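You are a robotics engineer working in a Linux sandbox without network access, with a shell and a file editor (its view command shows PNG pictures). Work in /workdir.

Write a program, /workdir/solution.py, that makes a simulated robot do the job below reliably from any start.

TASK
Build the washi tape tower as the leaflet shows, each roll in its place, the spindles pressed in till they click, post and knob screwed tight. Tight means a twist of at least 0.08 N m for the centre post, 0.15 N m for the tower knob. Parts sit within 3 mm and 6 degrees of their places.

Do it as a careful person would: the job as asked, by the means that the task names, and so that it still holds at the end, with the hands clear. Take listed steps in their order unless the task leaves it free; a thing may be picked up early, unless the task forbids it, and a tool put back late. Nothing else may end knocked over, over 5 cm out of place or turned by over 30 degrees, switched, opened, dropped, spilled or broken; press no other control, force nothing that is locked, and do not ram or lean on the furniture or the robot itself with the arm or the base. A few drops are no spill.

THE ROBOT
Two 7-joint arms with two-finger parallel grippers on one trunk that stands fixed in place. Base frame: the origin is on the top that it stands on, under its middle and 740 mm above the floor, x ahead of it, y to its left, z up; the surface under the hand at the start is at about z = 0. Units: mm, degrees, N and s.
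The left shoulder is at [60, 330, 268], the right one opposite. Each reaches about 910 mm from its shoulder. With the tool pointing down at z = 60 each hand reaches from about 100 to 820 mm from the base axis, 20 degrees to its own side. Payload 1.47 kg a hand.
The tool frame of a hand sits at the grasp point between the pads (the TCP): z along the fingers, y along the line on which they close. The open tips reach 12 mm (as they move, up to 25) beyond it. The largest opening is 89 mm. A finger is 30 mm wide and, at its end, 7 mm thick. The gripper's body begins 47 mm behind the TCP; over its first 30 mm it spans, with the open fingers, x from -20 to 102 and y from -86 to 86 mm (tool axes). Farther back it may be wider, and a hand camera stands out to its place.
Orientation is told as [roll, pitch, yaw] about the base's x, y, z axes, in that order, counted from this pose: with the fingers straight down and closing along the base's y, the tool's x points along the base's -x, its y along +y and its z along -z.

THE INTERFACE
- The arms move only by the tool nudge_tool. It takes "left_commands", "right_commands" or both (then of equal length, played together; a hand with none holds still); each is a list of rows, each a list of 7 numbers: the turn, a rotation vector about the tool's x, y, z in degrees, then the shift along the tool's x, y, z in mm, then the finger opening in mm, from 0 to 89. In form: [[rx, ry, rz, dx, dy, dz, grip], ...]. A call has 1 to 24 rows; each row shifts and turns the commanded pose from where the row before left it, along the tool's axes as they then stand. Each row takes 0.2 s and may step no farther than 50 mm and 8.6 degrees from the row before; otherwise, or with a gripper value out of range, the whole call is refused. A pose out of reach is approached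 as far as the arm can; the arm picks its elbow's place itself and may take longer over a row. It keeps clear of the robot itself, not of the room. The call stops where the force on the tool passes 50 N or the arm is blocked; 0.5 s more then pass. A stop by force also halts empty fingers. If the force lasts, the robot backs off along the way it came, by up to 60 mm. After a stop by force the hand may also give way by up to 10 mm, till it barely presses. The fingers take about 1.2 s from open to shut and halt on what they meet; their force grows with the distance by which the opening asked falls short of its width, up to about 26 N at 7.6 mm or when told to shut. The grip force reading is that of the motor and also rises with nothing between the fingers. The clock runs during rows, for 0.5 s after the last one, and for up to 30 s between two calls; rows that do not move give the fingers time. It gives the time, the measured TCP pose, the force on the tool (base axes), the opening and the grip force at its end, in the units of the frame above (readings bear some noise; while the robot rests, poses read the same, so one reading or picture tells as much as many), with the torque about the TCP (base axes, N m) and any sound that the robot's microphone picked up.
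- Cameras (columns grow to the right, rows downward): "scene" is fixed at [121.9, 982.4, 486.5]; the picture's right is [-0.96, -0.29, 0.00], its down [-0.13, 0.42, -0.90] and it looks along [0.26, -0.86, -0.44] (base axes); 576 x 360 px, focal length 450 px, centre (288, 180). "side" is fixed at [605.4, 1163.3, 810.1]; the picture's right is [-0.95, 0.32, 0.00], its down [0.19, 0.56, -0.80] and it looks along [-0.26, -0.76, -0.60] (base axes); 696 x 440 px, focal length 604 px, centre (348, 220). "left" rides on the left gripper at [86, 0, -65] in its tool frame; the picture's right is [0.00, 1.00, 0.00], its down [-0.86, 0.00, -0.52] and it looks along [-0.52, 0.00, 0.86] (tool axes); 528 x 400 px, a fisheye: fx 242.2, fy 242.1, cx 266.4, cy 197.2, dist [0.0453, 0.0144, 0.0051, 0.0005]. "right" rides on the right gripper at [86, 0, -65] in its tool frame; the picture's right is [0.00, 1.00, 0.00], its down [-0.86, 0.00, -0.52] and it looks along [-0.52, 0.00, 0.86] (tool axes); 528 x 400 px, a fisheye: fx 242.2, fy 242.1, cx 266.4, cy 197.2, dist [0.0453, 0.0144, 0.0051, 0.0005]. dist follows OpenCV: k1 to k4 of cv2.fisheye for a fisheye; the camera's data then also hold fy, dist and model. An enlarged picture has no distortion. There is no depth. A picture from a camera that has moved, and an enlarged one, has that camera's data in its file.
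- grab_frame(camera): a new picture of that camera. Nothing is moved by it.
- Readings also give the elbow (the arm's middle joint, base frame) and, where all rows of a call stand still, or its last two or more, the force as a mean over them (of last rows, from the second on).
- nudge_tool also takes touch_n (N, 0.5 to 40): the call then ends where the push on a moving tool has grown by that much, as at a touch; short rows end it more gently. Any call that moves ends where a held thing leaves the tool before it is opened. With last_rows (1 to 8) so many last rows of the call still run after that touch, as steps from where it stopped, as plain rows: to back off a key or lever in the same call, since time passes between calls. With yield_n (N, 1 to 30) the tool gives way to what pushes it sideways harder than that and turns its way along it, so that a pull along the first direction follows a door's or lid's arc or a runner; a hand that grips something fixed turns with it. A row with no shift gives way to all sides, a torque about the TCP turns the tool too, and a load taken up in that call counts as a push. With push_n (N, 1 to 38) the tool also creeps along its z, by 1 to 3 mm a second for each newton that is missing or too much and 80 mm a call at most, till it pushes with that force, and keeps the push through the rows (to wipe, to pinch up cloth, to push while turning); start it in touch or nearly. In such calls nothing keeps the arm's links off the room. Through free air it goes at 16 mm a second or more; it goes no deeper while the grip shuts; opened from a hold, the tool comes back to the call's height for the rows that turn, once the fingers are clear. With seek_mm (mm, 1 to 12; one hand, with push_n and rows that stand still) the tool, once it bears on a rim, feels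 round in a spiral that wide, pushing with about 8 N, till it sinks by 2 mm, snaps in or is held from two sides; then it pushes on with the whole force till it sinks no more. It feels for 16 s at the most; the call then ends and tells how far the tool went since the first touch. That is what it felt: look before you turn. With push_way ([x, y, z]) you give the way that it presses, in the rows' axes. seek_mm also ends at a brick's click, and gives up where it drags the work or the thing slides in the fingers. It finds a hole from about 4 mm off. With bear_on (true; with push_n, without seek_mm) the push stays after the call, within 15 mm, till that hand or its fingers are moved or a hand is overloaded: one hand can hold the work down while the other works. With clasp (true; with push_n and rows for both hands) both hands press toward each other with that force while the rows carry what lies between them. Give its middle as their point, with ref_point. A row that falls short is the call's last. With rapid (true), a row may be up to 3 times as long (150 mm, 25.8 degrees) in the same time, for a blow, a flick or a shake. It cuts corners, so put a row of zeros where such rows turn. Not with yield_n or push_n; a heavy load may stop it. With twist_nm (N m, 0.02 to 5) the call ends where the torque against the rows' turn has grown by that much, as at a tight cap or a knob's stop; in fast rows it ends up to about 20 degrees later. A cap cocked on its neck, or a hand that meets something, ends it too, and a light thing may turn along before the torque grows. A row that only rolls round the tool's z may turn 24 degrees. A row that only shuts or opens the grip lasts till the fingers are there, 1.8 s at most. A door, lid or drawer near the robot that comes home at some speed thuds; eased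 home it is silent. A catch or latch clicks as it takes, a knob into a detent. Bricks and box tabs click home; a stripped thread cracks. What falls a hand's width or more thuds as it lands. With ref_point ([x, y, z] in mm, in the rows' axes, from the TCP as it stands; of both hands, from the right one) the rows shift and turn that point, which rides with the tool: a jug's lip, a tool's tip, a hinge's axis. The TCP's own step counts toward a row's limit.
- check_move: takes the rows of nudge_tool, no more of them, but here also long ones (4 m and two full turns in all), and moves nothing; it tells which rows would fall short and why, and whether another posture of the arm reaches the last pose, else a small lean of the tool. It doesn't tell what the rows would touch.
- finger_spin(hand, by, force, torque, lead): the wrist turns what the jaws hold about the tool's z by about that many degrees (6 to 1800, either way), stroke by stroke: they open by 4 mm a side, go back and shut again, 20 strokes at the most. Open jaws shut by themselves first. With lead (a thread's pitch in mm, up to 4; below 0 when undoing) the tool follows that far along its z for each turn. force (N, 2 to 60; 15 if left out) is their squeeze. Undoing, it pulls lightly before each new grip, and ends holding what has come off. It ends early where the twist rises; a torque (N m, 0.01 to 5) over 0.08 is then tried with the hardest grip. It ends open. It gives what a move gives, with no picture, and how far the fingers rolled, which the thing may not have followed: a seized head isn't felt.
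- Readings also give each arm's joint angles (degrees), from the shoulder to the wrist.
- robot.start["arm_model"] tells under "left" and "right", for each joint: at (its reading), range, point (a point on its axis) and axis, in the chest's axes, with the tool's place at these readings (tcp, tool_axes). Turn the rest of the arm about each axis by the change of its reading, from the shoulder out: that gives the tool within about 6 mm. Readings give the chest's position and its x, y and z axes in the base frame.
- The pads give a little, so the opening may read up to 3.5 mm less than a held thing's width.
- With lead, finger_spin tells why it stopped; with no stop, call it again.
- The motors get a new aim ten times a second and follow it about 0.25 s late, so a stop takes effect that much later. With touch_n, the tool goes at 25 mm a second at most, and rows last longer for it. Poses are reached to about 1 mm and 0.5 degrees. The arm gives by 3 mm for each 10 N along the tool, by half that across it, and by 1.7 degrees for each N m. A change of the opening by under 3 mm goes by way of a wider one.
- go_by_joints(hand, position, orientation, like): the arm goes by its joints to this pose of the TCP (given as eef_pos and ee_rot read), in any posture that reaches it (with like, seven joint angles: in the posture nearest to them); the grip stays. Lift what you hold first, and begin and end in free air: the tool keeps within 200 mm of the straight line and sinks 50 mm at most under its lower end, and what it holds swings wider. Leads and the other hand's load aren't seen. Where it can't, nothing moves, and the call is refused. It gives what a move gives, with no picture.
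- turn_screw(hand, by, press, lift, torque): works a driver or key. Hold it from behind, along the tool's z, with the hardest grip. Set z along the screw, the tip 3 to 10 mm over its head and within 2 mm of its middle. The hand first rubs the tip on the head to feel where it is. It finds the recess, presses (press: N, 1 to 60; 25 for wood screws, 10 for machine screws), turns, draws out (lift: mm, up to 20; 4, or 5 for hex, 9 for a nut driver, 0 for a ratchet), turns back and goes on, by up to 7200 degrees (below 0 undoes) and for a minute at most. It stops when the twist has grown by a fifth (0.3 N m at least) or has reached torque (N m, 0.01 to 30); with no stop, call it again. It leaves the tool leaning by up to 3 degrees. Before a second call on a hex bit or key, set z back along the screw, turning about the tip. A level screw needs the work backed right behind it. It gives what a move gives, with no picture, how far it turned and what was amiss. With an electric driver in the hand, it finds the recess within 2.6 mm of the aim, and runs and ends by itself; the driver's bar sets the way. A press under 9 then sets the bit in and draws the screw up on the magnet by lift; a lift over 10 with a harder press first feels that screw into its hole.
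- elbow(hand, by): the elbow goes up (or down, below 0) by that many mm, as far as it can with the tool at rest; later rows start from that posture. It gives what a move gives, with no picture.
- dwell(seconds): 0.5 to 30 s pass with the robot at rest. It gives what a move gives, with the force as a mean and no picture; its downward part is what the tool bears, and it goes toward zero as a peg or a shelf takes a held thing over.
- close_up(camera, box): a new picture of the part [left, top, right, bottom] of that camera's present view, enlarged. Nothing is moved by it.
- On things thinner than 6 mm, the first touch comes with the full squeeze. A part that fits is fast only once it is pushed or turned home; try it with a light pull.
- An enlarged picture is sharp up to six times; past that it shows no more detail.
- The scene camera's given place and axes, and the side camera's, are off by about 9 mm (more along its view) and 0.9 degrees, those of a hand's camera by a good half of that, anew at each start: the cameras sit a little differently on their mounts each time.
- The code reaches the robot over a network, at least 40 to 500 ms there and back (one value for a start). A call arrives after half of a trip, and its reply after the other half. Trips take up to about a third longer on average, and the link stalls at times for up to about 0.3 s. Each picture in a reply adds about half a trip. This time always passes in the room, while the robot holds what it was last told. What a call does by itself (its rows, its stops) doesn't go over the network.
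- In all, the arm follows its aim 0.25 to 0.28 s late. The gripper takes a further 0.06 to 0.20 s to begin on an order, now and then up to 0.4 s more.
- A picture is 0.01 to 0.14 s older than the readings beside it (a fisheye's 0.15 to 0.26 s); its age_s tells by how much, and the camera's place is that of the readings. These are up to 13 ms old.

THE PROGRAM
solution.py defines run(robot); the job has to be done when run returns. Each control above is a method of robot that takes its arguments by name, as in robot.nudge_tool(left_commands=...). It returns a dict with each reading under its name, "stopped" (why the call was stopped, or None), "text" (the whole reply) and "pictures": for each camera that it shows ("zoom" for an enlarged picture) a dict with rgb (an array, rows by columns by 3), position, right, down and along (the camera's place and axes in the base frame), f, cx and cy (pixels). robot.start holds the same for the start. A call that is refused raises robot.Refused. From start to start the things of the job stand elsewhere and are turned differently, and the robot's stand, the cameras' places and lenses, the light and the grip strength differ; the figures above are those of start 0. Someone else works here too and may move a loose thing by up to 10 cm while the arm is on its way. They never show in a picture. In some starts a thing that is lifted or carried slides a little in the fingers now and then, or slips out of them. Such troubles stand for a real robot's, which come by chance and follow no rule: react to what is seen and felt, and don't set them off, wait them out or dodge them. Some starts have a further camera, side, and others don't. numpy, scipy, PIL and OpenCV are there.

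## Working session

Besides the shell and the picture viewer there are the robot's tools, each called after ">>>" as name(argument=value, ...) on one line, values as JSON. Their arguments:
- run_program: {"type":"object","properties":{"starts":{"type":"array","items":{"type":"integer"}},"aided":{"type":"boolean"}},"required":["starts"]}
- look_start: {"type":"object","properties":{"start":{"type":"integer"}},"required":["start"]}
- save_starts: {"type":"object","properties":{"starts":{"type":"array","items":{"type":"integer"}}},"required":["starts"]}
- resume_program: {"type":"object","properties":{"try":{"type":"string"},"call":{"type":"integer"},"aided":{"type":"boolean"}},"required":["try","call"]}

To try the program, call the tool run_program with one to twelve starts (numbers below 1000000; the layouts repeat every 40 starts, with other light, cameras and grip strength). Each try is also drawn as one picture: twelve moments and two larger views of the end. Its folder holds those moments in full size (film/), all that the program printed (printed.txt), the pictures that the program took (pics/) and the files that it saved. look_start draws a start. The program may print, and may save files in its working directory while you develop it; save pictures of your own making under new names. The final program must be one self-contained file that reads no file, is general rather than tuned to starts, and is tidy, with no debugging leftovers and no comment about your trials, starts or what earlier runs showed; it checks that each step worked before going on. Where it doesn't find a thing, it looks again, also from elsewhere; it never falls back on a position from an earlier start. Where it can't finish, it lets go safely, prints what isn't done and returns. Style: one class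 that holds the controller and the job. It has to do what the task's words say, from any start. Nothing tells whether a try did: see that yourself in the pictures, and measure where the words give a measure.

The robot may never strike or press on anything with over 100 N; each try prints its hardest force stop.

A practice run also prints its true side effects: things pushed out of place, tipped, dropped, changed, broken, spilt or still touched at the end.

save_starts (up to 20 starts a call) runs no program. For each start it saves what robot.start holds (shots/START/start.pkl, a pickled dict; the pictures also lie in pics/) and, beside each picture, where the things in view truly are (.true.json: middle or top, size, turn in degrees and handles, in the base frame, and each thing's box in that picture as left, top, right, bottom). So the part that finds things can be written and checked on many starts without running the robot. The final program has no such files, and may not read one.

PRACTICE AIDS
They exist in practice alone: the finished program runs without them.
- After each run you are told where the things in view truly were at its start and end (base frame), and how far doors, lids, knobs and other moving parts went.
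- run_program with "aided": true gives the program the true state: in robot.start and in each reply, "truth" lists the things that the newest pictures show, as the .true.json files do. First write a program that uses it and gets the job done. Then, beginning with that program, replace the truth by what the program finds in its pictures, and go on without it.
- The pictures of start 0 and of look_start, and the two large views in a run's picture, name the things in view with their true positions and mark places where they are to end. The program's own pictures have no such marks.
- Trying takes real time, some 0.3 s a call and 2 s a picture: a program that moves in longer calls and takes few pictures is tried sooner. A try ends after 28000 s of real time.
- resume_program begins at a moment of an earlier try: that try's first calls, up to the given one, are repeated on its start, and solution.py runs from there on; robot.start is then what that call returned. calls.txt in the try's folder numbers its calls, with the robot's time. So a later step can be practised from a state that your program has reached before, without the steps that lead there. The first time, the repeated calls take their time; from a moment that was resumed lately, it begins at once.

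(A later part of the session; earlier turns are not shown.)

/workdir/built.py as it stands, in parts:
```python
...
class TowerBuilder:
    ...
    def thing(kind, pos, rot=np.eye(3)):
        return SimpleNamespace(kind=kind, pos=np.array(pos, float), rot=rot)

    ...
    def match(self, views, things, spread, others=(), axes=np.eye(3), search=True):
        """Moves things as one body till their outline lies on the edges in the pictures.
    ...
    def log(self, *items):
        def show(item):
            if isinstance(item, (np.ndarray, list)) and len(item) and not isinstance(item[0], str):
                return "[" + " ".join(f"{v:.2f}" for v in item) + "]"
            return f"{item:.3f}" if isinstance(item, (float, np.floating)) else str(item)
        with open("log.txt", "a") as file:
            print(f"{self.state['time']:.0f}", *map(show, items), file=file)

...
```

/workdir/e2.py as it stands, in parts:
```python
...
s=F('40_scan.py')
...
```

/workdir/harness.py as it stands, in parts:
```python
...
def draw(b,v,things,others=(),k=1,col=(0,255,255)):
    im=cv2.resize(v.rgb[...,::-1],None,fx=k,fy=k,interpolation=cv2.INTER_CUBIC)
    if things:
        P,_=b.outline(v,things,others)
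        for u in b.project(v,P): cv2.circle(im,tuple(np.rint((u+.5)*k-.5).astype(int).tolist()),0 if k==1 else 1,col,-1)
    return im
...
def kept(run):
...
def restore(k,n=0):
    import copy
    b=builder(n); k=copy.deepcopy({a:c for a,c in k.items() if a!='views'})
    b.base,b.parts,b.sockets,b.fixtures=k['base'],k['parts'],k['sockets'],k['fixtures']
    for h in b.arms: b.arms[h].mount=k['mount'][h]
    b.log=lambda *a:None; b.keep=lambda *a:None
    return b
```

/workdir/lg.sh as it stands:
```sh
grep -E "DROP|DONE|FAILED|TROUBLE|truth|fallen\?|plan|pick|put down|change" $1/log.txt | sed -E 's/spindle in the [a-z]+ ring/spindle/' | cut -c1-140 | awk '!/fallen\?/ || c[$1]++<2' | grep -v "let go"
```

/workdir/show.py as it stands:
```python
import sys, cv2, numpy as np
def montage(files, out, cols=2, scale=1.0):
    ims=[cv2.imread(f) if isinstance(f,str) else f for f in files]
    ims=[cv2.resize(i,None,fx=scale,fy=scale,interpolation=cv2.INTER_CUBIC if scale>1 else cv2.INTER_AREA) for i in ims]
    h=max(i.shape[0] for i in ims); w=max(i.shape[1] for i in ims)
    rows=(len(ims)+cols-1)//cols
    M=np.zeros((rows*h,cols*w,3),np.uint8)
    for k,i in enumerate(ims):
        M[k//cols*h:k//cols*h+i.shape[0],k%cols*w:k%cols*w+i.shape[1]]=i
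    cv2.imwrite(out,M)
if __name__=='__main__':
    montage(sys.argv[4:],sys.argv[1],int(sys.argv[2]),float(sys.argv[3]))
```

```bash
cd /workdir; sh lg.sh runs/035_start49 | tail -40; awk '$1>=640' runs/035_start49/log.txt | grep -v "^[0-9]*       \[" | cut -c1-150 | head -90
```

```text
519 pick spindle [550.42 18.20 -0.04] [-1.00 1.11 -0.04] q 0.473
562 plan brown roll left lean 0.000 heading 70.598 22.000 [0.00 0.00 0.00] False
570 pick brown roll [162.27 619.59 0.05] [-0.02 -0.84 0.05] q 0.509
619 plan green roll left lean 0.000 heading 50.999 22.000 [0.00 0.00 0.00] False
626 pick green roll [341.36 678.95 -0.04] [-1.30 -0.10 -0.04] q 0.457
674 plan red roll left lean 25.000 heading 27.810 12.787 [0.00 0.00 0.00] False
680 pick red roll [152.88 380.42 0.02] [-1.45 0.66 0.02] q 0.438
689 TROUBLE red roll it is not in the fingers [156.20 382.00 31.00] 0.100 0
712   change [70.00 408.00 15.00] 0.527
712   change [436.00 396.00 15.00] 0.502
712   change [156.00 318.00 15.00] 0.492
737   fallen? red roll 0.326 [73.55 389.73 36.00] [0.43 0.90 0.00]
737   fallen? red roll 0.285 [72.71 389.70 21.00] [0.48 0.88 0.00]
756   fallen? red roll 0.353 [414.80 394.45 22.50] [0.00 0.00 1.00]
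756   fallen? red roll 0.243 [416.15 373.87 36.00] [-0.61 0.79 0.00]
771   fallen? red roll 0.186 [154.10 314.34 36.00] [-1.00 0.06 0.00]
771   fallen? red roll 0.178 [150.00 319.98 22.50] [0.00 0.00 1.00]
841   change [398.00 330.00 15.00] 0.526
841   change [436.00 398.00 15.00] 0.524
841   change [-40.00 438.00 15.00] 0.493
875   fallen? red roll 0.250 [398.33 333.37 22.50] [0.00 0.00 1.00]
875   fallen? red roll 0.247 [415.90 342.46 36.00] [0.83 -0.56 0.00]
893   fallen? red roll 0.342 [415.67 392.82 22.50] [0.00 0.00 1.00]
893   fallen? red roll 0.282 [420.28 409.18 21.00] [-0.29 -0.96 0.00]
915   fallen? red roll 0.226 [-71.03 414.40 21.00] [-0.01 -1.00 0.00]
915   fallen? red roll 0.162 [-58.16 415.20 36.00] [0.01 -1.00 0.00]
968   change [436.00 398.00 15.00] 0.560
968   change [-40.00 266.00 15.00] 0.553
968   change [398.00 328.00 15.00] 0.539
1008   fallen? red roll 0.351 [415.57 393.01 22.50] [0.00 0.00 1.00]
1008   fallen? red roll 0.224 [432.93 401.20 36.00] [-1.00 -0.08 0.00]
1038   fallen? red roll 0.277 [420.77 333.27 36.00] [-0.55 0.84 0.00]
1038   fallen? red roll 0.263 [398.69 332.12 22.50] [0.00 0.00 1.00]
1087   change [-40.00 268.00 15.00] 0.582
1087   change [436.00 398.00 15.00] 0.571
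1087   change [398.00 328.00 15.00] 0.547
1136   fallen? red roll 0.342 [415.59 393.00 22.50] [0.00 0.00 1.00]
1136   fallen? red roll 0.302 [427.68 409.66 21.00] [-0.29 -0.96 0.00]
1157   fallen? red roll 0.269 [398.61 333.39 22.50] [0.00 0.00 1.00]
1157   fallen? red roll 0.256 [398.37 328.28 36.00] [-0.48 0.87 0.00]
642   joints [25.90 -31.90 -25.40 155.70 -16.50 54.60 19.90]
643      held [0.36 -0.06 0.03] [-0.01 0.35 0.00] 0.566
643   tower [403.96 347.20 0.15] [-0.20 0.33 -0.08] 0 -38.940 q 0.609
668 seated [0.50 0.83 1.82] 0
672   tower [403.83 347.02 0.16] [-0.13 -0.18 0.01] 0 -38.835 q 0.572
672 inspect green roll [-0.11 0.74 -1.72] q 0.454
674 plan red roll left lean 25.000 heading 27.810 12.787 [0.00 0.00 0.00] False
678   joints [5.10 -59.30 -27.30 161.40 -13.90 99.20 23.80]
680 pick red roll [152.88 380.42 0.02] [-1.45 0.66 0.02] q 0.438
689 gripped 0.100 15.700 [9.87 -0.00 29.62]
689 TROUBLE red roll it is not in the fingers [156.20 382.00 31.00] 0.100 0
701   joints [51.10 -59.90 -45.00 143.00 -37.90 87.80 -65.70]
707   joints [16.20 -46.60 -34.60 144.50 -24.90 77.80 25.00]
712   joints [-18.00 -39.80 -21.10 145.20 -13.50 73.30 117.80]
712   found black roll [215.09 512.37 0.00] [0.00 0.00 1.00] 1.270
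712   found teal roll [276.52 437.39 0.00] [0.00 0.00 1.00] 1.203
712   change [70.00 408.00 15.00] 0.527
712   change [436.00 396.00 15.00] 0.502
712   change [156.00 318.00 15.00] 0.492
726   joints [-55.10 -48.30 -42.60 150.80 -32.20 72.00 127.30]
732   joints [-19.10 -59.80 -51.40 149.10 -43.00 81.10 39.70]
737   joints [14.50 -73.20 -55.00 147.50 -51.70 92.80 -49.10]
737   fallen? red roll 0.326 [73.55 389.73 36.00] [0.43 0.90 0.00]
737   fallen? red roll 0.285 [72.71 389.70 21.00] [0.48 0.88 0.00]
737   fallen? red roll 0.207 [56.27 409.54 22.50] [0.00 0.00 1.00]
745   joints [75.00 -55.60 -65.10 135.80 -49.40 80.50 -74.70]
751   joints [63.30 -26.00 -66.80 130.60 -27.10 62.90 21.90]
756   joints [30.60 -24.10 -41.20 139.30 -18.00 60.50 131.00]
756   fallen? red roll 0.353 [414.80 394.45 22.50] [0.00 0.00 1.00]
756   fallen? red roll 0.243 [416.15 373.87 36.00] [-0.61 0.79 0.00]
756   fallen? red roll 0.212 [444.95 402.62 21.00] [-0.51 -0.86 0.00]
761   joints [28.20 -42.80 -34.20 152.10 -24.70 66.90 124.70]
766   joints [62.50 -52.40 -46.70 150.50 -36.80 74.50 33.60]
771   joints [94.40 -66.80 -53.80 148.70 -48.10 86.60 -57.50]
771   fallen? red roll 0.186 [154.10 314.34 36.00] [-1.00 0.06 0.00]
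771   fallen? red roll 0.178 [150.00 319.98 22.50] [0.00 0.00 1.00]
771   fallen? red roll 0.175 [147.96 319.44 21.00] [0.98 -0.19 0.00]
778   joints [78.90 -62.30 -50.50 121.60 -44.80 103.70 -53.50]
778 base [403.94 346.51 0.00] 0.331 0.735
784   joints [85.00 -60.90 -76.20 83.60 -61.30 105.00 -73.80]
788   joints [60.40 -76.30 -44.80 131.30 -47.60 111.20 -84.20]
794   joints [91.70 -40.10 -64.50 114.60 -35.80 86.30 -33.60]
797   joints [108.40 -40.80 -48.20 126.40 -29.20 84.30 -38.40]
801   joints [168.10 -25.40 -111.30 89.00 -23.70 81.80 -21.60]
816   joints [2.70 17.00 46.80 89.40 -12.40 79.10 -29.70]
824   joints [-10.90 -42.60 37.70 132.50 24.80 84.10 95.90]
829   joints [-25.50 -12.70 27.20 116.80 5.80 74.60 69.40]
834   joints [-39.10 -37.80 5.60 138.00 3.40 79.70 54.70]
838   joints [-38.70 9.60 1.90 93.20 -0.40 77.40 33.00]
841   joints [-49.60 6.00 -10.60 98.10 1.60 76.10 39.10]
841   found cream roll [415.37 620.79 0.00] [0.00 0.00 1.00] 1.489
841   found yellow roll [251.95 599.67 0.00] [0.00 0.00 1.00] 1.444
841   found pink roll [346.14 510.74 0.00] [0.00 0.00 1.00] 1.426
841   found blue roll [331.45 586.97 0.00] [0.00 0.00 1.00] 1.376
841   found teal roll [277.18 436.96 0.00] [0.00 0.00 1.00] 1.373
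841   found black roll [215.65 512.10 0.00] [0.00 0.00 1.00] 1.359
841   found purple roll [518.79 561.78 0.00] [0.00 0.00 1.00] 1.348
841   found orange roll [331.54 147.75 0.00] [0.00 0.00 1.00] 1.343
841   found knob [372.62 43.63 0.00] [0.00 0.00 1.00] 1.323
841   found plate [102.31 174.51 0.00] [0.00 0.00 1.00] 1.232
841   change [398.00 330.00 15.00] 0.526
841   change [436.00 398.00 15.00] 0.524
841   change [-40.00 438.00 15.00] 0.493
864   joints [-27.00 -29.20 20.60 147.10 11.40 60.80 105.70]
870   joints [-5.50 -17.80 5.00 139.70 2.00 58.00 -1.60]
875   joints [14.30 -27.70 -9.10 147.60 -4.80 59.70 -111.20]
875   fallen? red roll 0.250 [398.33 333.37 22.50] [0.00 0.00 1.00]
875   fallen? red roll 0.247 [415.90 342.46 36.00] [0.83 -0.56 0.00]
883   joints [9.60 -18.30 -14.80 139.60 -5.70 58.30 -111.30]
888   joints [-4.40 -8.90 -5.60 131.30 -0.90 57.70 0.80]
893   joints [-18.80 -18.10 4.00 140.10 1.80 57.80 114.10]
893   fallen? red roll 0.342 [415.67 392.82 22.50] [0.00 0.00 1.00]
893   fallen? red roll 0.282 [420.28 409.18 21.00] [-0.29 -0.96 0.00]
893   fallen? red roll 0.264 [419.24 414.82 21.06] [0.47 0.87 -0.13]
904   joints [-97.90 -46.00 -39.70 151.30 -29.70 70.00 135.90]
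909   joints [-67.60 -61.40 -51.90 149.20 -44.30 82.40 41.10]
915   joints [-42.10 -79.40 -55.40 147.00 -55.00 98.80 -56.50]
915   fallen? red roll 0.226 [-71.03 414.40 21.00] [-0.01 -1.00 0.00]
915   fallen? red roll 0.162 [-58.16 415.20 36.00] [0.01 -1.00 0.00]
915   fallen? red roll 0.136 [-48.32 436.38 7.50] [0.00 0.00 1.00]
925   joints [93.00 -52.00 -97.50 65.00 -52.40 99.50 -73.60]
928   joints [44.10 -62.20 -52.70 124.90 -45.40 99.80 -89.40]
933   joints [69.10 -28.20 -61.80 115.60 -24.90 79.80 -37.20]
938   joints [77.50 -44.20 -33.50 135.30 -22.40 84.10 -37.90]
942   joints [80.60 1.50 -46.90 103.60 1.40 75.40 -28.80]
949   joints [49.00 -39.10 -16.00 137.40 -9.90 81.00 136.00]
954   joints [49.40 -17.80 -49.80 116.40 -14.00 75.80 92.30]
959   joints [21.10 -46.00 -46.30 128.90 -31.20 87.20 95.00]
964   joints [90.60 -39.80 -108.30 74.70 -37.30 90.30 65.10]
968   joints [73.40 -38.10 -112.60 74.10 -34.80 89.30 73.90]
```

View /workdir/runs/035_start49/film.png

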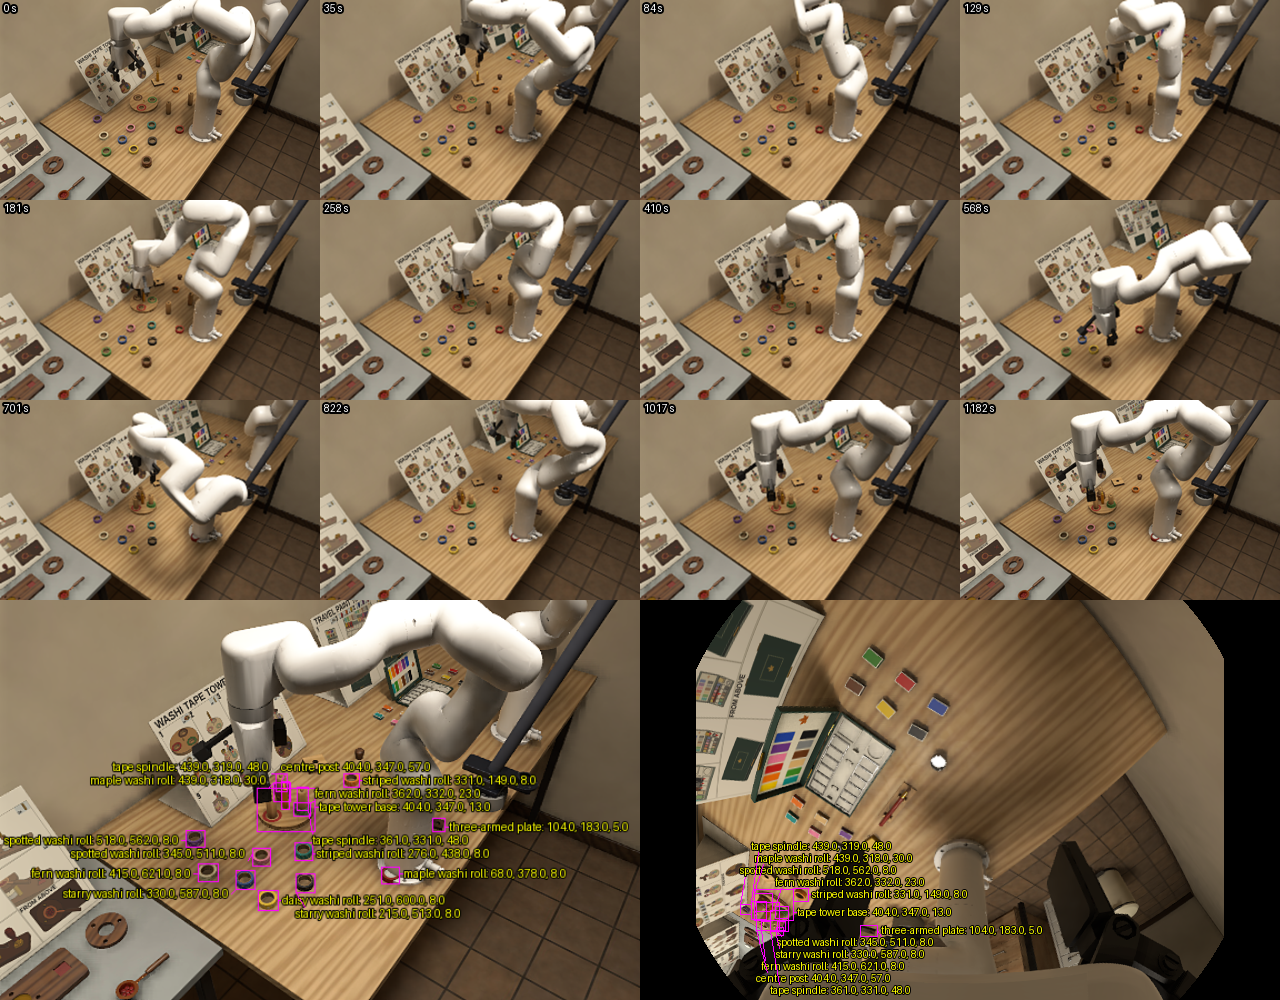

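```bash
cd /workdir && cat > t35.py <<'E'
from harness import *
K=[k for k in kept('035_start49') if 675<k['time']<740]
ims=[]
for k in K:
    b=restore(k); print(k['tag'],k['time'],len(k['views']))
    t=b.thing('roll',[68,378,0])
    for v in k['views']:
        im=draw(b,v,[t],[],1)
        ims.append(cv2.resize(im,(528,528*im.shape[0]//im.shape[1])))
montage(ims,'v/t35.png',3)
print([(f.kind,f.pos) for f in b.fixtures])
E
python3 t35.py
```

```text
pick 679.6 1
seek 712.4 3
examine 737.2 3
[('column', array([ 60., 330.,   0.])), ('column', array([  60., -330.,    0.])), ('column', array([0., 0., 0.])), ('holder', array([453.4840789 , 150.56882622,   0.        ]))]
```

View /workdir/v/t35.png

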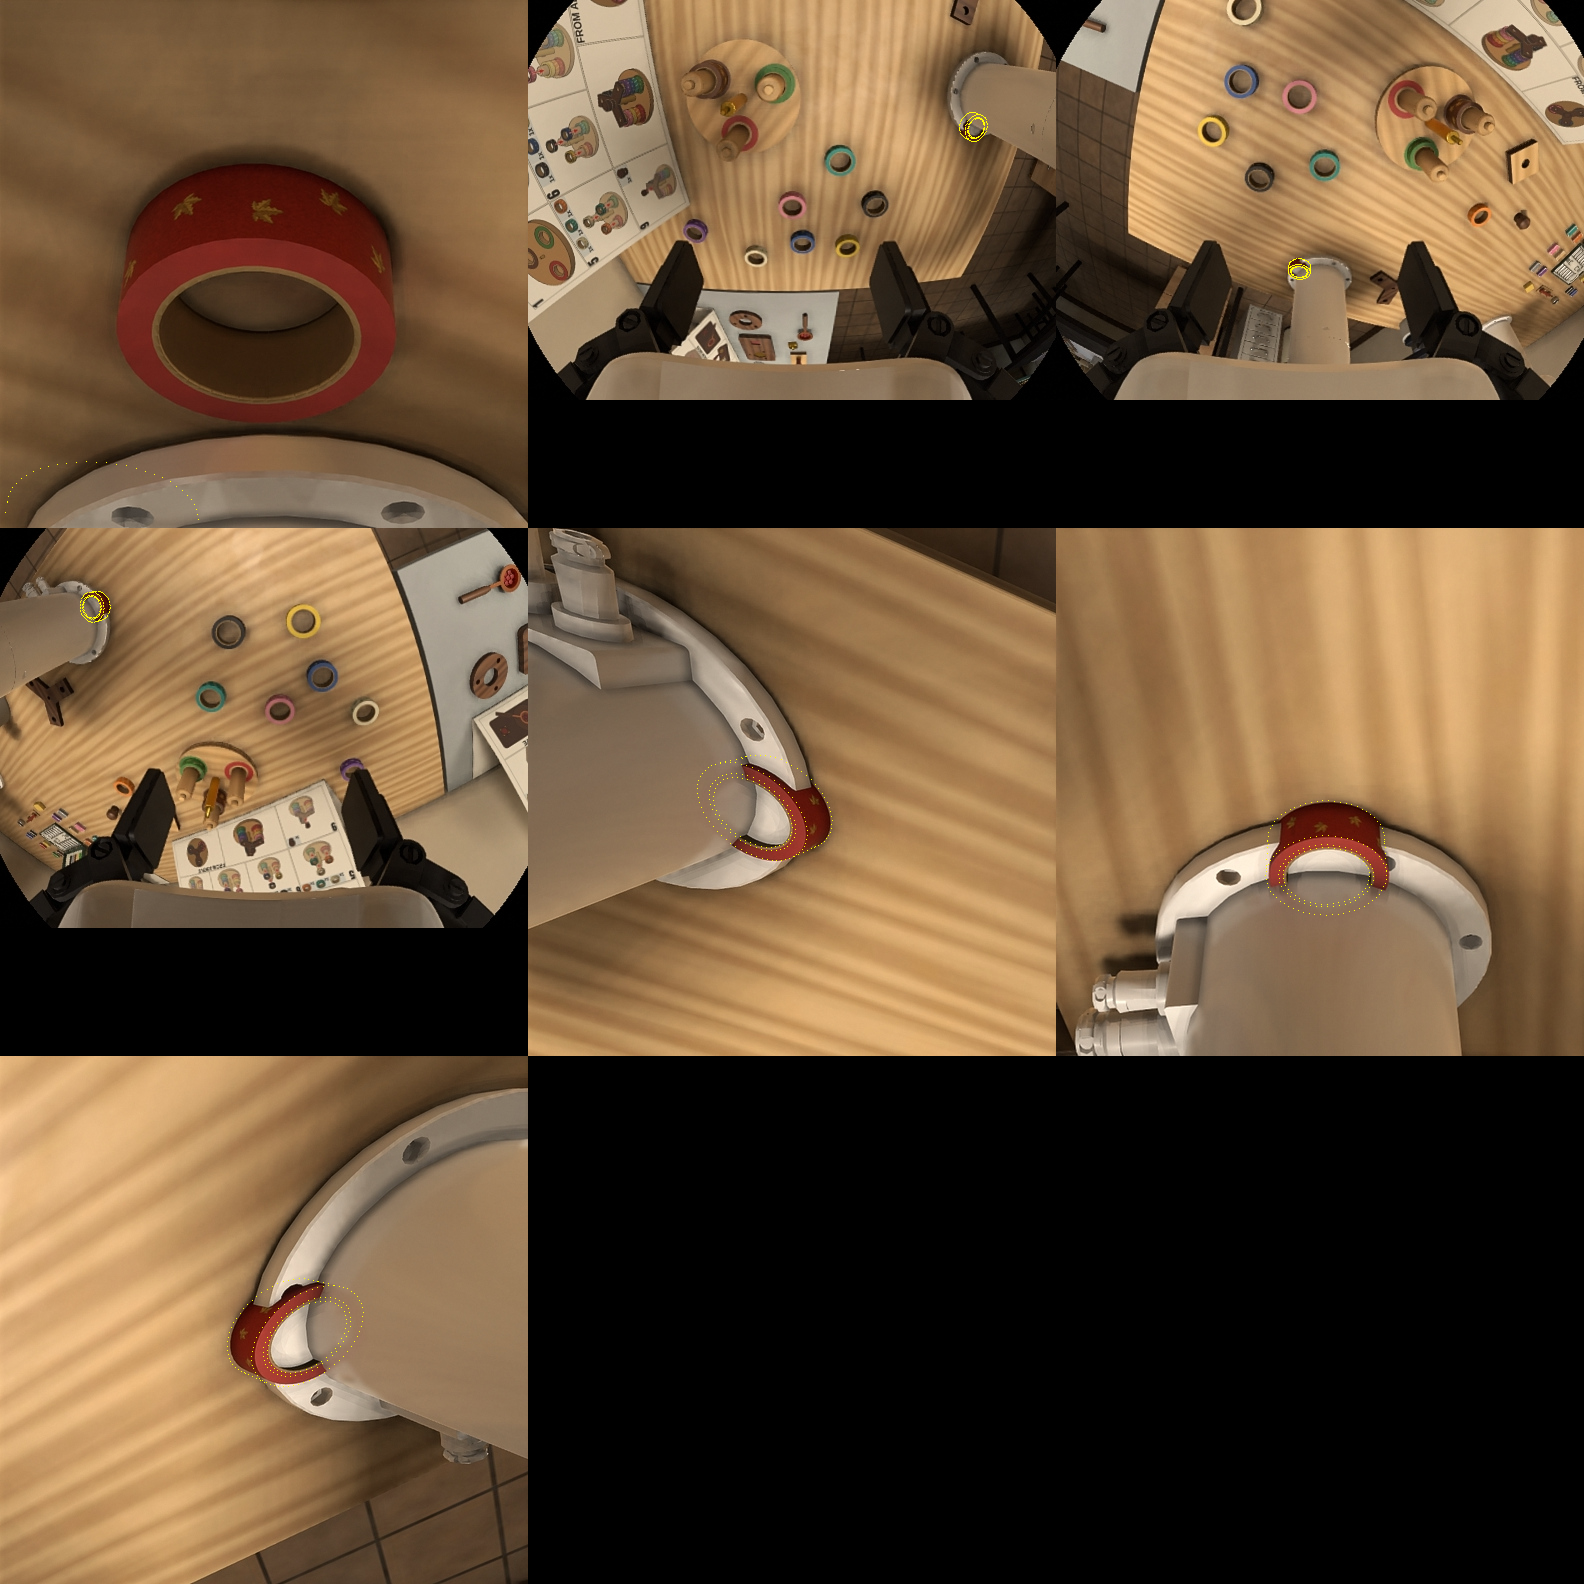

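```bash
cd /workdir && for s in 53 41; do echo == $s; awk '/plan knob/{s=1} s' runs/035_start$s/log.txt | grep -E "stroke|HEARD|TROUBLE|pressed|inspect" | cut -c1-150; done; for s in 2 61 65 59 53 41 49 47; do echo $s $(grep -c "HEARD.*pop" runs/035_start$s/log.txt) $(grep -c SLID runs/035_start$s/log.txt); done
```

```text
== 53
1198 inspect knob [-0.27 -0.10 5.21] q 0.572
1218 stroke 0 280.126 False twist None 0 [366.80 -55.20 129.80] 129.622 [3.52 1.84 2.77] 0.060 0
1238 stroke 1 280.031 False twist None 0 [366.50 -52.40 129.20] 128.844 [-3.52 2.85 4.04] 0.050 0
1258 stroke 2 279.990 False twist None 0 [366.80 -50.50 128.00] 128.066 [-3.26 4.83 6.70] 0.030 0
1280 stroke 3 280.020 False twist None 0 [367.30 -47.80 126.90] 127.288 [-2.66 3.48 4.03] -0.010 0
1301 stroke 4 279.983 False twist None 0 [369.10 -46.10 126.60] 126.511 [0.35 1.08 3.14] 0.050 0
1322 stroke 5 280.011 False twist None 0 [370.90 -44.40 125.50] 125.733 [0.87 2.54 2.92] 0.010 0
1344 stroke 6 280.052 False twist None 0 [373.10 -42.80 124.60] 124.955 [1.04 0.10 2.66] 0.050 0
1370 stroke 7 212.785 True twist 0.200 0 [376.00 -40.70 124.40] 124.364 [0.27 -1.80 1.18] -0.020 0
1389 HEARD nudge_tool pop
1389 stroke 8 16.799 True twist 0.200 1 [376.20 -41.50 123.80] 124.364 [-0.89 -0.30 0.69] -0.010 1
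1401 stroke 9 0.462 True twist 0.200 2 [376.00 -41.60 124.80] 124.364 [-0.02 0.98 -0.46] -0.100 1
1404 inspect knob [0.15 -0.86 0.54] q 0.523
1404 TROUBLE knob a spindle has popped out [376.00 -40.10 175.70] 37.200 1
1407 inspect knob [0.28 -0.58 -0.43] q 0.515
1411 inspect knob [-0.10 -0.64 0.39] q 0.564
1470 pressed spindle in the red ring 5.000 1
1486 HEARD nudge_tool snap
1488 pressed spindle in the brown ring 5.000 0
1494 inspect knob [-0.15 -0.13 -0.13] q 0.592
1516 stroke 0 209.718 True twist 0.200 0 [376.20 -42.20 124.20] 124.317 [0.17 0.50 0.53] -0.050 0
1534 stroke 1 16.172 True twist 0.200 1 [376.40 -42.40 124.20] 124.317 [-0.02 -0.65 0.58] 0.030 0
1545 HEARD nudge_tool pop
1545 stroke 2 0.721 True twist 0.200 2 [376.50 -42.30 124.10] 124.317 [-0.42 -0.10 0.24] -0.100 1
1549 inspect knob [0.28 -0.69 0.08] q 0.521
1549 TROUBLE knob a spindle has popped out [374.70 -41.20 173.60] 37.200 1
1551 inspect knob [0.29 -0.46 -0.39] q 0.503
1555 inspect knob [-0.16 -0.61 0.39] q 0.568
1606 pressed spindle in the red ring 5.000 1
1628 pressed spindle in the green ring 5.000 1
1642 pressed spindle in the brown ring 5.000 1
1654 HEARD nudge_tool snap
1656 pressed spindle in the brown ring 9.000 0
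1661 inspect knob [-0.18 -0.10 -0.11] q 0.579
1682 stroke 0 210.118 True twist 0.200 0 [376.00 -42.90 125.10] 125.016 [0.53 0.54 0.59] -0.050 0
1700 stroke 1 15.997 True twist 0.200 1 [376.00 -43.00 125.10] 125.016 [-0.99 -0.76 0.51] 0.060 0
1713 stroke 2 0.510 True twist 0.200 2 [376.00 -43.00 125.00] 125.016 [-0.38 0.35 -0.12] -0.070 0
1717 inspect knob [0.17 -0.68 0.34] q 0.528
== 41
1962 inspect knob [0.11 -0.10 6.88] q 0.520
1983 stroke 0 279.834 False twist None 0 [281.90 396.50 132.00] 132.123 [1.92 1.27 1.94] 0.020 0
2007 stroke 1 279.958 False twist None 0 [282.50 395.10 130.40] 131.345 [0.43 -2.12 -0.05] 0.000 0
2035 stroke 2 280.100 False twist None 0 [281.20 393.60 130.00] 130.567 [-0.34 -0.97 4.84] 0.020 0
2067 stroke 3 279.732 False twist None 0 [280.40 393.40 130.10] 129.790 [-4.09 -1.73 5.18] 0.010 0
2090 stroke 4 279.969 False twist None 0 [281.70 391.80 129.60] 129.012 [2.11 -1.23 4.52] 0.050 0
2113 stroke 5 280.040 False twist None 0 [284.00 391.60 128.80] 128.234 [2.49 -0.76 2.38] 0.050 0
2140 stroke 6 280.115 False twist None 0 [283.40 389.80 126.50] 127.456 [0.53 1.21 1.11] -0.050 0
2167 HEARD nudge_tool pop
2167 stroke 7 245.823 True twist 0.200 0 [283.90 388.90 127.80] 126.773 [0.89 0.16 0.94] -0.020 1
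2188 HEARD nudge_tool pop
2188 stroke 8 15.372 True twist 0.200 1 [284.20 388.90 126.80] 126.773 [-0.62 -0.08 0.79] -0.040 2
2215 HEARD nudge_tool pop
2215 stroke 9 13.425 True twist 0.200 2 [285.10 388.60 125.70] 126.773 [-0.05 -0.94 0.90] 0.030 3
2219 inspect knob [0.04 0.09 0.62] q 0.509
2219 TROUBLE knob a spindle has popped out [285.70 389.40 176.10] 37.400 3
2223 inspect knob [0.24 0.03 -0.06] q 0.615
2234 inspect knob [0.04 -0.12 0.69] q 0.548
2292 HEARD nudge_tool snap
2295 pressed spindle in the red ring 5.000 2
2320 HEARD nudge_tool snap
2322 pressed spindle in the green ring 5.000 1
2338 HEARD nudge_tool snap
2341 pressed spindle in the brown ring 5.000 0
2348 inspect knob [0.05 0.16 0.57] q 0.507
2375 stroke 0 221.521 True twist 0.200 0 [287.90 390.50 125.80] 126.085 [0.90 -0.35 0.06] -0.040 0
2394 stroke 1 16.840 True twist 0.200 1 [288.40 391.10 127.00] 126.085 [0.65 0.27 -0.58] 0.020 0
2409 stroke 2 0.840 True twist 0.200 2 [288.10 391.30 125.90] 126.085 [0.30 0.51 0.50] -0.150 0
2413 inspect knob [-0.14 0.23 -0.23] q 0.548
2 1 2
61 1 0
65 2 0
59 1 1
53 2 1
41 11 0
49 0 1
47 7 1
```

```bash
cd /workdir && for s in 41 47 65 2 61 59; do echo == $s; grep -B2 -A1 "HEARD.*pop" runs/035_start$s/log.txt | grep -v stroke | cut -c1-110 | head -44; done
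```

```text
== 41
776       [-0.25 0.49 55.90] [-0.29 0.40 0.11]
778       [-0.75 0.39 47.00] [0.25 0.15 -0.03]
780 HEARD nudge_tool pop
780       [1.01 1.12 37.40] [-0.17 -0.10 -0.04]
--
880       [-0.61 -0.51 -0.37] [0.04 0.33 0.04]
880       [-0.74 -0.67 58.13] [0.04 0.33 0.04]
882 HEARD nudge_tool pop
882       [0.16 1.13 49.33] [0.16 0.36 0.02]
--
1277       [-0.90 0.14 7.30] [0.23 0.51 0.22]
1279       [0.70 0.84 3.40] [-0.59 -0.51 0.49]
1281 HEARD nudge_tool pop
1281       [0.90 -0.26 -0.30] [-0.14 0.06 0.18]
--
1348       [-0.48 -0.19 0.14] [-0.50 -0.20 -0.13]
1348       [-0.70 -0.18 28.64] [-0.50 -0.20 -0.13]
1349 HEARD nudge_tool pop
1349       [0.20 -0.68 19.04] [-0.40 0.84 0.16]
--
1649       [0.08 -0.52 12.50] [0.37 -0.08 0.09]
1651       [0.78 -0.82 3.20] [-0.02 0.29 -0.01]
1652 HEARD nudge_tool pop
1652       [0.28 -0.92 -0.50] [0.03 -0.17 0.23]
--
1798      press [303.00 379.00 109.50] [-0.19 -0.44 0.19]
1800      press [303.00 379.00 108.70] [-0.26 0.05 0.42]
1801 HEARD nudge_tool pop
1801      press [303.10 379.90 108.10] [-0.15 -0.24 -0.12]
1803 HEARD nudge_tool pop
1803      press [303.40 379.90 107.10] [-0.06 -0.38 1.06]
--
1806      press [303.30 379.90 107.10] [-0.19 -0.21 0.78]
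1806 seated [0.25 0.80 -0.37] 2
1808 HEARD nudge_tool pop
1811   tower [281.49 396.11 0.17] [-0.23 -0.10 0.10] 0 -38.130 q 0.678
--
2152      press [284.10 389.20 128.70] [-0.75 -1.90 0.72]
2154      press [284.10 389.00 128.50] [-3.27 -1.55 5.04]
2167 HEARD nudge_tool pop
--
2179      press [284.10 388.90 126.90] [-2.35 -0.32 5.16]
2181      press [284.10 388.90 126.90] [-3.99 -1.35 7.84]
2188 HEARD nudge_tool pop
== 47
530       [-0.33 -0.86 49.31] [0.17 0.00 -0.25]
532       [0.27 0.14 39.91] [0.43 0.04 -0.14]
533 HEARD nudge_tool pop
533       [-0.23 0.34 31.01] [0.18 0.11 -0.24]
--
752       [-0.29 -0.05 0.21] [0.30 -0.02 -0.15]
752       [-0.29 -0.05 28.71] [0.30 -0.02 -0.15]
754 HEARD nudge_tool pop
754       [0.01 -0.35 20.01] [0.23 -0.02 -0.35]
--
815       [1.07 0.38 25.84] [0.15 -0.38 -0.40]
816       [-0.56 -0.11 16.42] [0.56 0.05 -0.17]
818 HEARD nudge_tool pop
818       [-0.40 -0.15 7.32] [0.17 -0.43 -0.40]
--
837 HEARD nudge_tool snap
837      press [374.70 -16.40 113.40] [0.02 -0.24 2.66]
838 HEARD nudge_tool pop
839 pressed spindle in the green ring 5.000 1
--
1040       [-0.09 -0.03 28.75] [-0.12 -0.30 -0.01]
1042       [-0.04 -0.32 19.75] [-0.19 0.00 0.03]
1043 HEARD nudge_tool pop
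1043       [-1.19 0.37 10.55] [0.12 -0.12 -0.04]
--
1101       [-0.05 -0.46 13.61] [-0.13 0.00 -0.35]
1102       [-0.15 0.44 4.81] [0.12 -0.10 -0.26]
1104 HEARD nudge_tool pop
1104       [0.21 -0.51 2.10] [-0.43 0.00 3.35]
--
1164       [0.06 -0.20 0.10] [-0.07 0.07 0.10]
1164       [-0.08 -0.40 13.60] [-0.07 0.07 0.10]
1166 HEARD nudge_tool pop
1166       [0.92 -0.40 3.60] [0.29 0.18 0.17]
== 65
1074       [0.48 -0.33 -0.20] [-0.22 0.04 -0.30]
1074       [0.69 -0.32 13.30] [-0.22 0.04 -0.30]
1076 HEARD nudge_tool pop
1076       [-0.41 -0.32 4.70] [-0.04 0.24 0.02]
--
1143       [-0.05 0.11 4.81] [-0.06 -0.20 0.02]
1145       [-0.16 -0.59 2.71] [-0.77 0.60 -0.01]
1146 HEARD nudge_tool pop, pop, pop
1146       [0.79 -0.08 0.96] [-0.90 -0.12 0.13]
== 2
1233       [0.23 0.19 6.56] [-0.11 0.21 -0.01]
1234       [0.63 0.59 5.16] [0.18 0.66 -0.27]
1236 HEARD nudge_tool pop, pop
1236       [-0.06 0.73 2.97] [0.47 -0.26 0.33]
== 61
1103       [-0.15 -0.60 3.98] [0.11 -0.17 -0.17]
1105       [0.39 0.32 2.88] [-0.04 -0.15 -0.11]
1106 HEARD nudge_tool pop
1106       [-0.81 -0.28 1.68] [0.37 -0.30 -0.13]
== 59
756       [0.48 0.70 56.30] [0.00 0.10 0.35]
757       [-0.72 1.10 47.70] [0.10 0.54 -0.12]
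759 HEARD nudge_tool pop
759       [0.68 -0.00 38.20] [0.02 0.18 -0.15]
```

```bash
cd /workdir && grep -B1 -A1 SLID runs/035_start*/log.txt | cut -c10-150; grep calibrated runs/03[345]*/log.txt | cut -c6-140
```

```text
start2/log.txt-362      held [-0.07 1.10 0.01] [0.29 -0.34 0.00] 0.334
start2/log.txt:362 SLID [0.21 1.03 5.59] [0.47 1.30 -0.00] 0.445
start2/log.txt:362 SLID [-1.61 1.04 9.52] [0.53 -0.53 -0.00] 0.531
start2/log.txt-362   tower [423.85 407.01 -0.06] [0.38 -0.51 -0.03] 0 5.233 q 0.703

start47/log.txt-1088      held [-1.46 0.76 -0.01] [0.04 -0.48 -0.00] 0.226
start47/log.txt:1088 SLID [-0.41 0.51 -5.50] [0.09 0.55 0.00] 0.540
start47/log.txt-1088   tower [404.32 14.17 0.23] [0.19 0.15 -0.07] 0 -13.901 q 0.626

start49/log.txt-443      held [0.46 -1.22 0.03] [-0.22 -0.77 0.00] 0.427
start49/log.txt:443 SLID [-2.73 -1.08 2.04] [-0.28 -0.23 0.00] 0.659
start49/log.txt-443   tower [404.94 345.85 -0.03] [0.14 -0.25 0.02] 0 -38.618 q 0.706

start53/log.txt-799      held [-3.41 -1.28 -0.03] [-0.12 0.55 -0.00] 0.334
start53/log.txt:799 SLID [1.03 -1.86 -3.70] [-0.12 -1.51 0.00] 0.574
start53/log.txt-799   tower [367.66 -55.70 0.07] [0.74 -1.10 0.07] 0 -1.938 q 0.612

start59/log.txt-1280      held [-0.17 -0.20 -0.01] [0.08 -0.10 -0.80] 0.406
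start59/log.txt:1280 SLID [0.39 -0.86 2.81] [-0.23 3.26 0.02] 0.730
start59/log.txt-1280   tower [396.19 -46.99 0.09] [0.41 -0.25 0.10] 0 -3.218 q 0.664
033_start12/log.txt:46 calibrated left 0.700 [403.87 285.19 0.00] [-1.63 4.41 6.23 -0.54 -0.07 0.07]
033_start4/log.txt:50 calibrated left 0.736 [408.73 87.01 0.00] [5.57 3.21 8.00 0.19 -0.32 0.47]
033_start46/log.txt:47 calibrated left 0.726 [283.46 -7.07 0.00] [2.86 3.02 -3.83 -0.07 0.33 0.41]
033_start46/log.txt:492 calibrated right 0.708 [277.00 -7.86 0.00] [0.86 3.73 -2.20 -0.38 -0.34 0.24]
033_start54/log.txt:51 calibrated left 0.740 [315.84 -52.04 0.00] [4.33 -4.90 0.07 -0.16 0.11 0.01]
033_start54/log.txt:394 calibrated right 0.762 [315.28 -55.28 0.00] [-1.96 -3.64 3.45 -0.37 0.11 -0.29]
034_start10/log.txt:58 calibrated left 0.723 [408.63 292.99 0.00] [4.20 6.27 12.17 0.16 0.91 0.09]
034_start11/log.txt:43 calibrated left 0.731 [429.08 50.19 0.00] [-4.13 -5.07 -4.39 -0.14 -0.12 -0.41]
034_start11/log.txt:341 calibrated right 0.738 [428.64 44.83 0.00] [1.19 -5.72 4.40 0.27 -0.27 -0.06]
034_start13/log.txt:44 calibrated left 0.711 [365.56 -55.33 0.00] [2.83 1.38 -3.62 -0.00 -0.38 -0.11]
034_start13/log.txt:421 calibrated right 0.659 [362.47 -57.66 0.00] [-3.44 4.76 -11.31 -0.74 -0.60 0.72]
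034_start15/log.txt:45 calibrated left 0.729 [386.80 14.76 0.00] [2.58 -1.84 4.60 0.00 0.05 0.32]
034_start15/log.txt:354 calibrated right 0.720 [386.60 12.66 0.00] [-6.99 0.32 4.11 -0.67 0.17 -0.25]
035_start2/log.txt:56 calibrated left 0.724 [424.48 411.02 0.00] [-1.88 0.89 1.73 -0.03 -0.33 -0.35]
035_start41/log.txt:60 calibrated left 0.754 [231.17 382.41 0.00] [0.56 -0.40 1.32 0.11 -0.58 -0.29]
035_start47/log.txt:45 calibrated left 0.721 [405.30 21.20 0.00] [3.47 0.15 -1.35 -0.35 -0.46 -0.12]
035_start47/log.txt:1222 calibrated right 0.654 [403.79 13.68 0.00] [-0.30 -0.61 0.48 -0.50 -0.15 -0.26]
035_start49/log.txt:55 calibrated left 0.744 [408.26 332.51 0.00] [3.76 1.44 -5.96 -0.03 0.15 0.09]
035_start53/log.txt:47 calibrated left 0.708 [365.98 -54.36 0.00] [4.22 -3.87 12.86 -0.10 0.64 0.38]
035_start53/log.txt:448 calibrated right 0.734 [365.92 -54.78 0.00] [1.68 0.44 0.20 0.26 0.07 -0.14]
035_start59/log.txt:51 calibrated left 0.737 [387.96 -41.00 0.00] [2.31 5.09 -6.97 0.19 -0.07 0.03]
035_start59/log.txt:463 calibrated right 0.749 [395.95 -47.52 0.00] [-1.50 -0.81 2.96 -0.02 0.32 -0.10]
035_start61/log.txt:48 calibrated left 0.755 [335.70 22.32 0.00] [-3.17 4.96 -0.77 0.38 0.57 0.14]
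035_start61/log.txt:468 calibrated right 0.693 [331.81 23.49 0.00] [-4.21 -1.13 -9.97 -0.06 -0.29 0.25]
035_start65/log.txt:48 calibrated left 0.734 [387.41 81.44 0.00] [-4.81 0.22 -8.75 -0.09 -0.21 -0.15]
035_start65/log.txt:414 calibrated right 0.713 [396.96 77.22 0.00] [-3.08 -6.75 -4.53 -0.35 0.07 0.07]
```

```bash
cd /workdir && cat > t36.py <<'E'
import re,glob,numpy as np
seqs=[]
for f in sorted(glob.glob('runs/03[345]_*/log.txt')):
    cur=[];last=None;E=[]
    for l in open(f):
        m=re.match(r'(\d+)       \[(\S+) (\S+) (\S+)\] \[(\S+) (\S+) (\S+)\]',l)
        if m:
            v=[float(x) for x in m.groups()]
            if cur and v[4:]==cur[-1][4:]: continue
            cur.append(v)
        elif 'HEARD' in l: pass
        else:
            if len(cur)>6 and cur[0][3]>15: seqs.append(np.array(cur)); E.append(np.array(cur)[1:,1:3])
            cur=[]
    E=np.vstack(E); print(f[5:-8], E.std(0).round(2), np.abs(E).max(), sum('pop' in l for l in open(f)))
for lag in (1,2,3):
    a=np.concatenate([s[1:-lag,1:3].ravel() for s in seqs]); b=np.concatenate([s[1+lag:,1:3].ravel() for s in seqs])
    print(lag,len(a),a.std(),np.corrcoef(a,b)[0,1])
# recover raw noise n_k = e_k + 0.8*sum_{j<k} e_j
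N=[s[:,1:3]+0.8*np.vstack([[0,0],np.cumsum(s[:-1,1:3],0)]) for s in seqs]
for g in (0,0.1,0.2,0.3,0.4,0.6,0.8):
    out=[]
    for n in N:
        u=np.zeros(2)
        for k in range(len(n)):
            e=n[k]+u; u=u-g*e
            if k>=4: out.append(e)
    out=np.array(out); print(g,out.std().round(3),np.percentile(np.hypot(*out.T),[90,99]).round(2))
print(N[3].round(1).T)
print(N[30].round(1).T)
E
python3 t36.py
```

```text
033_start12 [0.46 0.45] 1.34 1
033_start4 [0.34 0.44] 1.25 1
033_start46 [0.41 0.33] 1.28 2
033_start54 [0.48 0.46] 1.23 0
034_start10 [0.36 0.38] 0.97 1
034_start11 [0.4  0.38] 1.56 1
034_start13 [0.35 0.35] 1.03 3
034_start15 [0.47 0.48] 1.42 1
035_start2 [0.55 0.54] 1.61 1
035_start41 [0.58 0.55] 1.65 12
035_start47 [0.43 0.4 ] 1.41 7
035_start49 [0.53 0.5 ] 1.84 0
035_start53 [0.45 0.44] 1.51 4
035_start59 [0.45 0.44] 1.48 1
035_start61 [0.48 0.43] 1.29 1
035_start65 [0.38 0.35] 0.99 2
1 3760 0.4429681863757419 -0.18055866897498862
2 3386 0.4428915557094896 -0.1288025142935672
3 3012 0.44234741554414153 -0.09289201762834125
0 0.974 [2.13 3.34]
0.1 0.604 [1.3 2.2]
0.2 0.481 [1.05 1.66]
0.3 0.441 [0.96 1.47]
0.4 0.43 [0.94 1.38]
0.6 0.43 [0.93 1.36]
0.8 0.442 [0.95 1.42]
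[[-1.  -1.4 -1.6 -1.6 -1.  -0.5 -0.7 -1.2 -0.7 -0.4 -0.   0.3 -0.6]
 [ 0.9  0.8  0.9  0.6  0.9  1.8  1.4  0.7  1.5  1.4  1.4  1.4  1.4]]
[[-0.5 -0.4 -0.6  0.3 -0.2 -0.6 -0.2 -0.4 -0.5]
 [ 0.4  0.6  0.6  0.9  1.   1.3  0.6  0.6  0.6]]
```

```bash
cd /workdir && rm -rf parts_v9 && cp -r parts parts_v9 && python3 mkfinal.py solution.py && cp solution.py final.py && python3 -c "import ast;ast.parse(open('solution.py').read())" && grep -n -i -E "self\.log|self\.keep\(|open\(|pickle|truth|debug|trial|start [0-9]" solution.py; grep -c "^class " solution.py; sed -n 305,362p solution.py; tail -22 solution.py
```

```text
1755 lines; longest 119
591:                    trials = step + scale * spread[free] * random.uniform(-2.0, 2.0, (1500, len(step)))
592:                    index = np.clip(np.rint((trials @ slopes[some].T + reach) / 0.1), 0, len(offsets) - 1)
593:                    step = trials[profiles[some, index.astype(int)].mean(1).argmax()]
1
            ends.append(np.r_[self.heading(pos - shoulder), self.flat(pos - shoulder), pos[2], roll, swing])
        change = ends[1] - ends[0]
        turns = abs(change[0]) + abs(change[3]) + np.linalg.norm(change[4:])
        length = np.linalg.norm([np.radians(change[0]) * max(ends[0][1], ends[1][1]), *change[1:3]])
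        count = int(max(length / 36.0, turns / 7.5)) + 1
        poses = []
        for share in np.arange(1, count) / count:
            azimuth, radius, z, roll, *swing = ends[0] + share * change
            radius = max(radius, min(300.0, radius + 4.0 * abs(change[0]) * share * (1 - share)))
            pos = self.at_height(shoulder + radius * self.ray(azimuth), z)
            swing = self.turn(swing)
            azimuth = self.heading(pos + WRIST * swing @ UP - shoulder)
            poses.append(self.keep_back(pos, swing @ self.tool(azimuth + roll)))
        return poses + [goal]

    def way_to(self, hand, pos, rot, height):
        """Poses that rise, cross the table in front of the leaflets and come down at a pose."""
        ends = []
        for end_pos, end_rot in (self.arms[hand].aim, (pos, rot)):
            high = self.at_height(end_pos, max(end_pos[2], height))
            ends.append([(high, end_rot), self.keep_back(high, end_rot)])
        return ends[0] + self.route(hand, ends[0][1], ends[1][1]) + [ends[1][0], (pos, rot)]

    def wound_up(self, hand):
        """Whether the arm has twisted one of its rolling joints near to its end on its ways."""
        return np.abs(self.state[hand + "_joint angles"])[[0, 2, 4]].max() > 150.0

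    def travel(self, hand, pos, rot, height=190.0):
        """Goes to a pose over the top of all things, with the other arm out of the way."""
        self.park(self.other(hand))
        for may_unwind in (True, False):
            self.arms[hand].parked, self.hand = False, hand
            try:
                self.arrive(hand, self.way_to(hand, pos, rot, height)[:-1], rest=0)
            except RuntimeError:
                if not (may_unwind and self.wound_up(hand)):
                    raise
            if not (may_unwind and self.wound_up(hand)):
                break
            self.park(hand)
        if pos[2] < self.arms[hand].aim[0][2]:
            self.arrive(hand, [(pos, rot)])

    def reachable(self, hand, pos, rot):
        """Asks the robot whether the way to a pose is open to the arm."""
        self.park(self.other(hand))
        poses = self.way_to(hand, pos, rot, 190.0)
        descent = [(point, rot) for point in np.linspace(poses[-2][0], pos, 7)]
        poses = poses[:2] + poses[2:-3][::len(poses) // 14 + 1] + [poses[-3]] + descent
        rows = [[*map(float, self.turn_vector(rot0.T @ rot1)), *map(float, rot0.T @ (pos1 - pos0)), 60.0]
                for (pos0, rot0), (pos1, rot1) in zip([self.arms[hand].aim] + poses, poses)]
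        text = self.call("check_move", **{hand + "_commands": rows})["text"]
        elbow_aside = abs(self.state[hand + "_joint angles"][2]) > 20.0 and not self.arms[hand].parked
        if "another posture" in text and elbow_aside:
            self.park(hand)
            return self.reachable(hand, pos, rot)
        return "every row is in reach" in text

        self.open_up(self.hand)
        try:
            self.park(self.hand)
        except (RuntimeError, self.robot.Refused) as mishap:
            print(f"Parking failed: {mishap}")

    def build(self):
        """Builds the tower, and tells what is not done if that fails."""
        undone = list(self.parts)
        try:
            self.persist(self.prepare, self.base)
            while undone:
                self.persist(self.fit, undone[0])
                undone.pop(0)
            print("The tower is built.")
        except LookupError as reason:
            print(f"Stopped: {reason}. Not done: {', '.join(part.name for part in undone)}.")
        self.leave()


def run(robot):
    TowerBuilder(robot).build()
```

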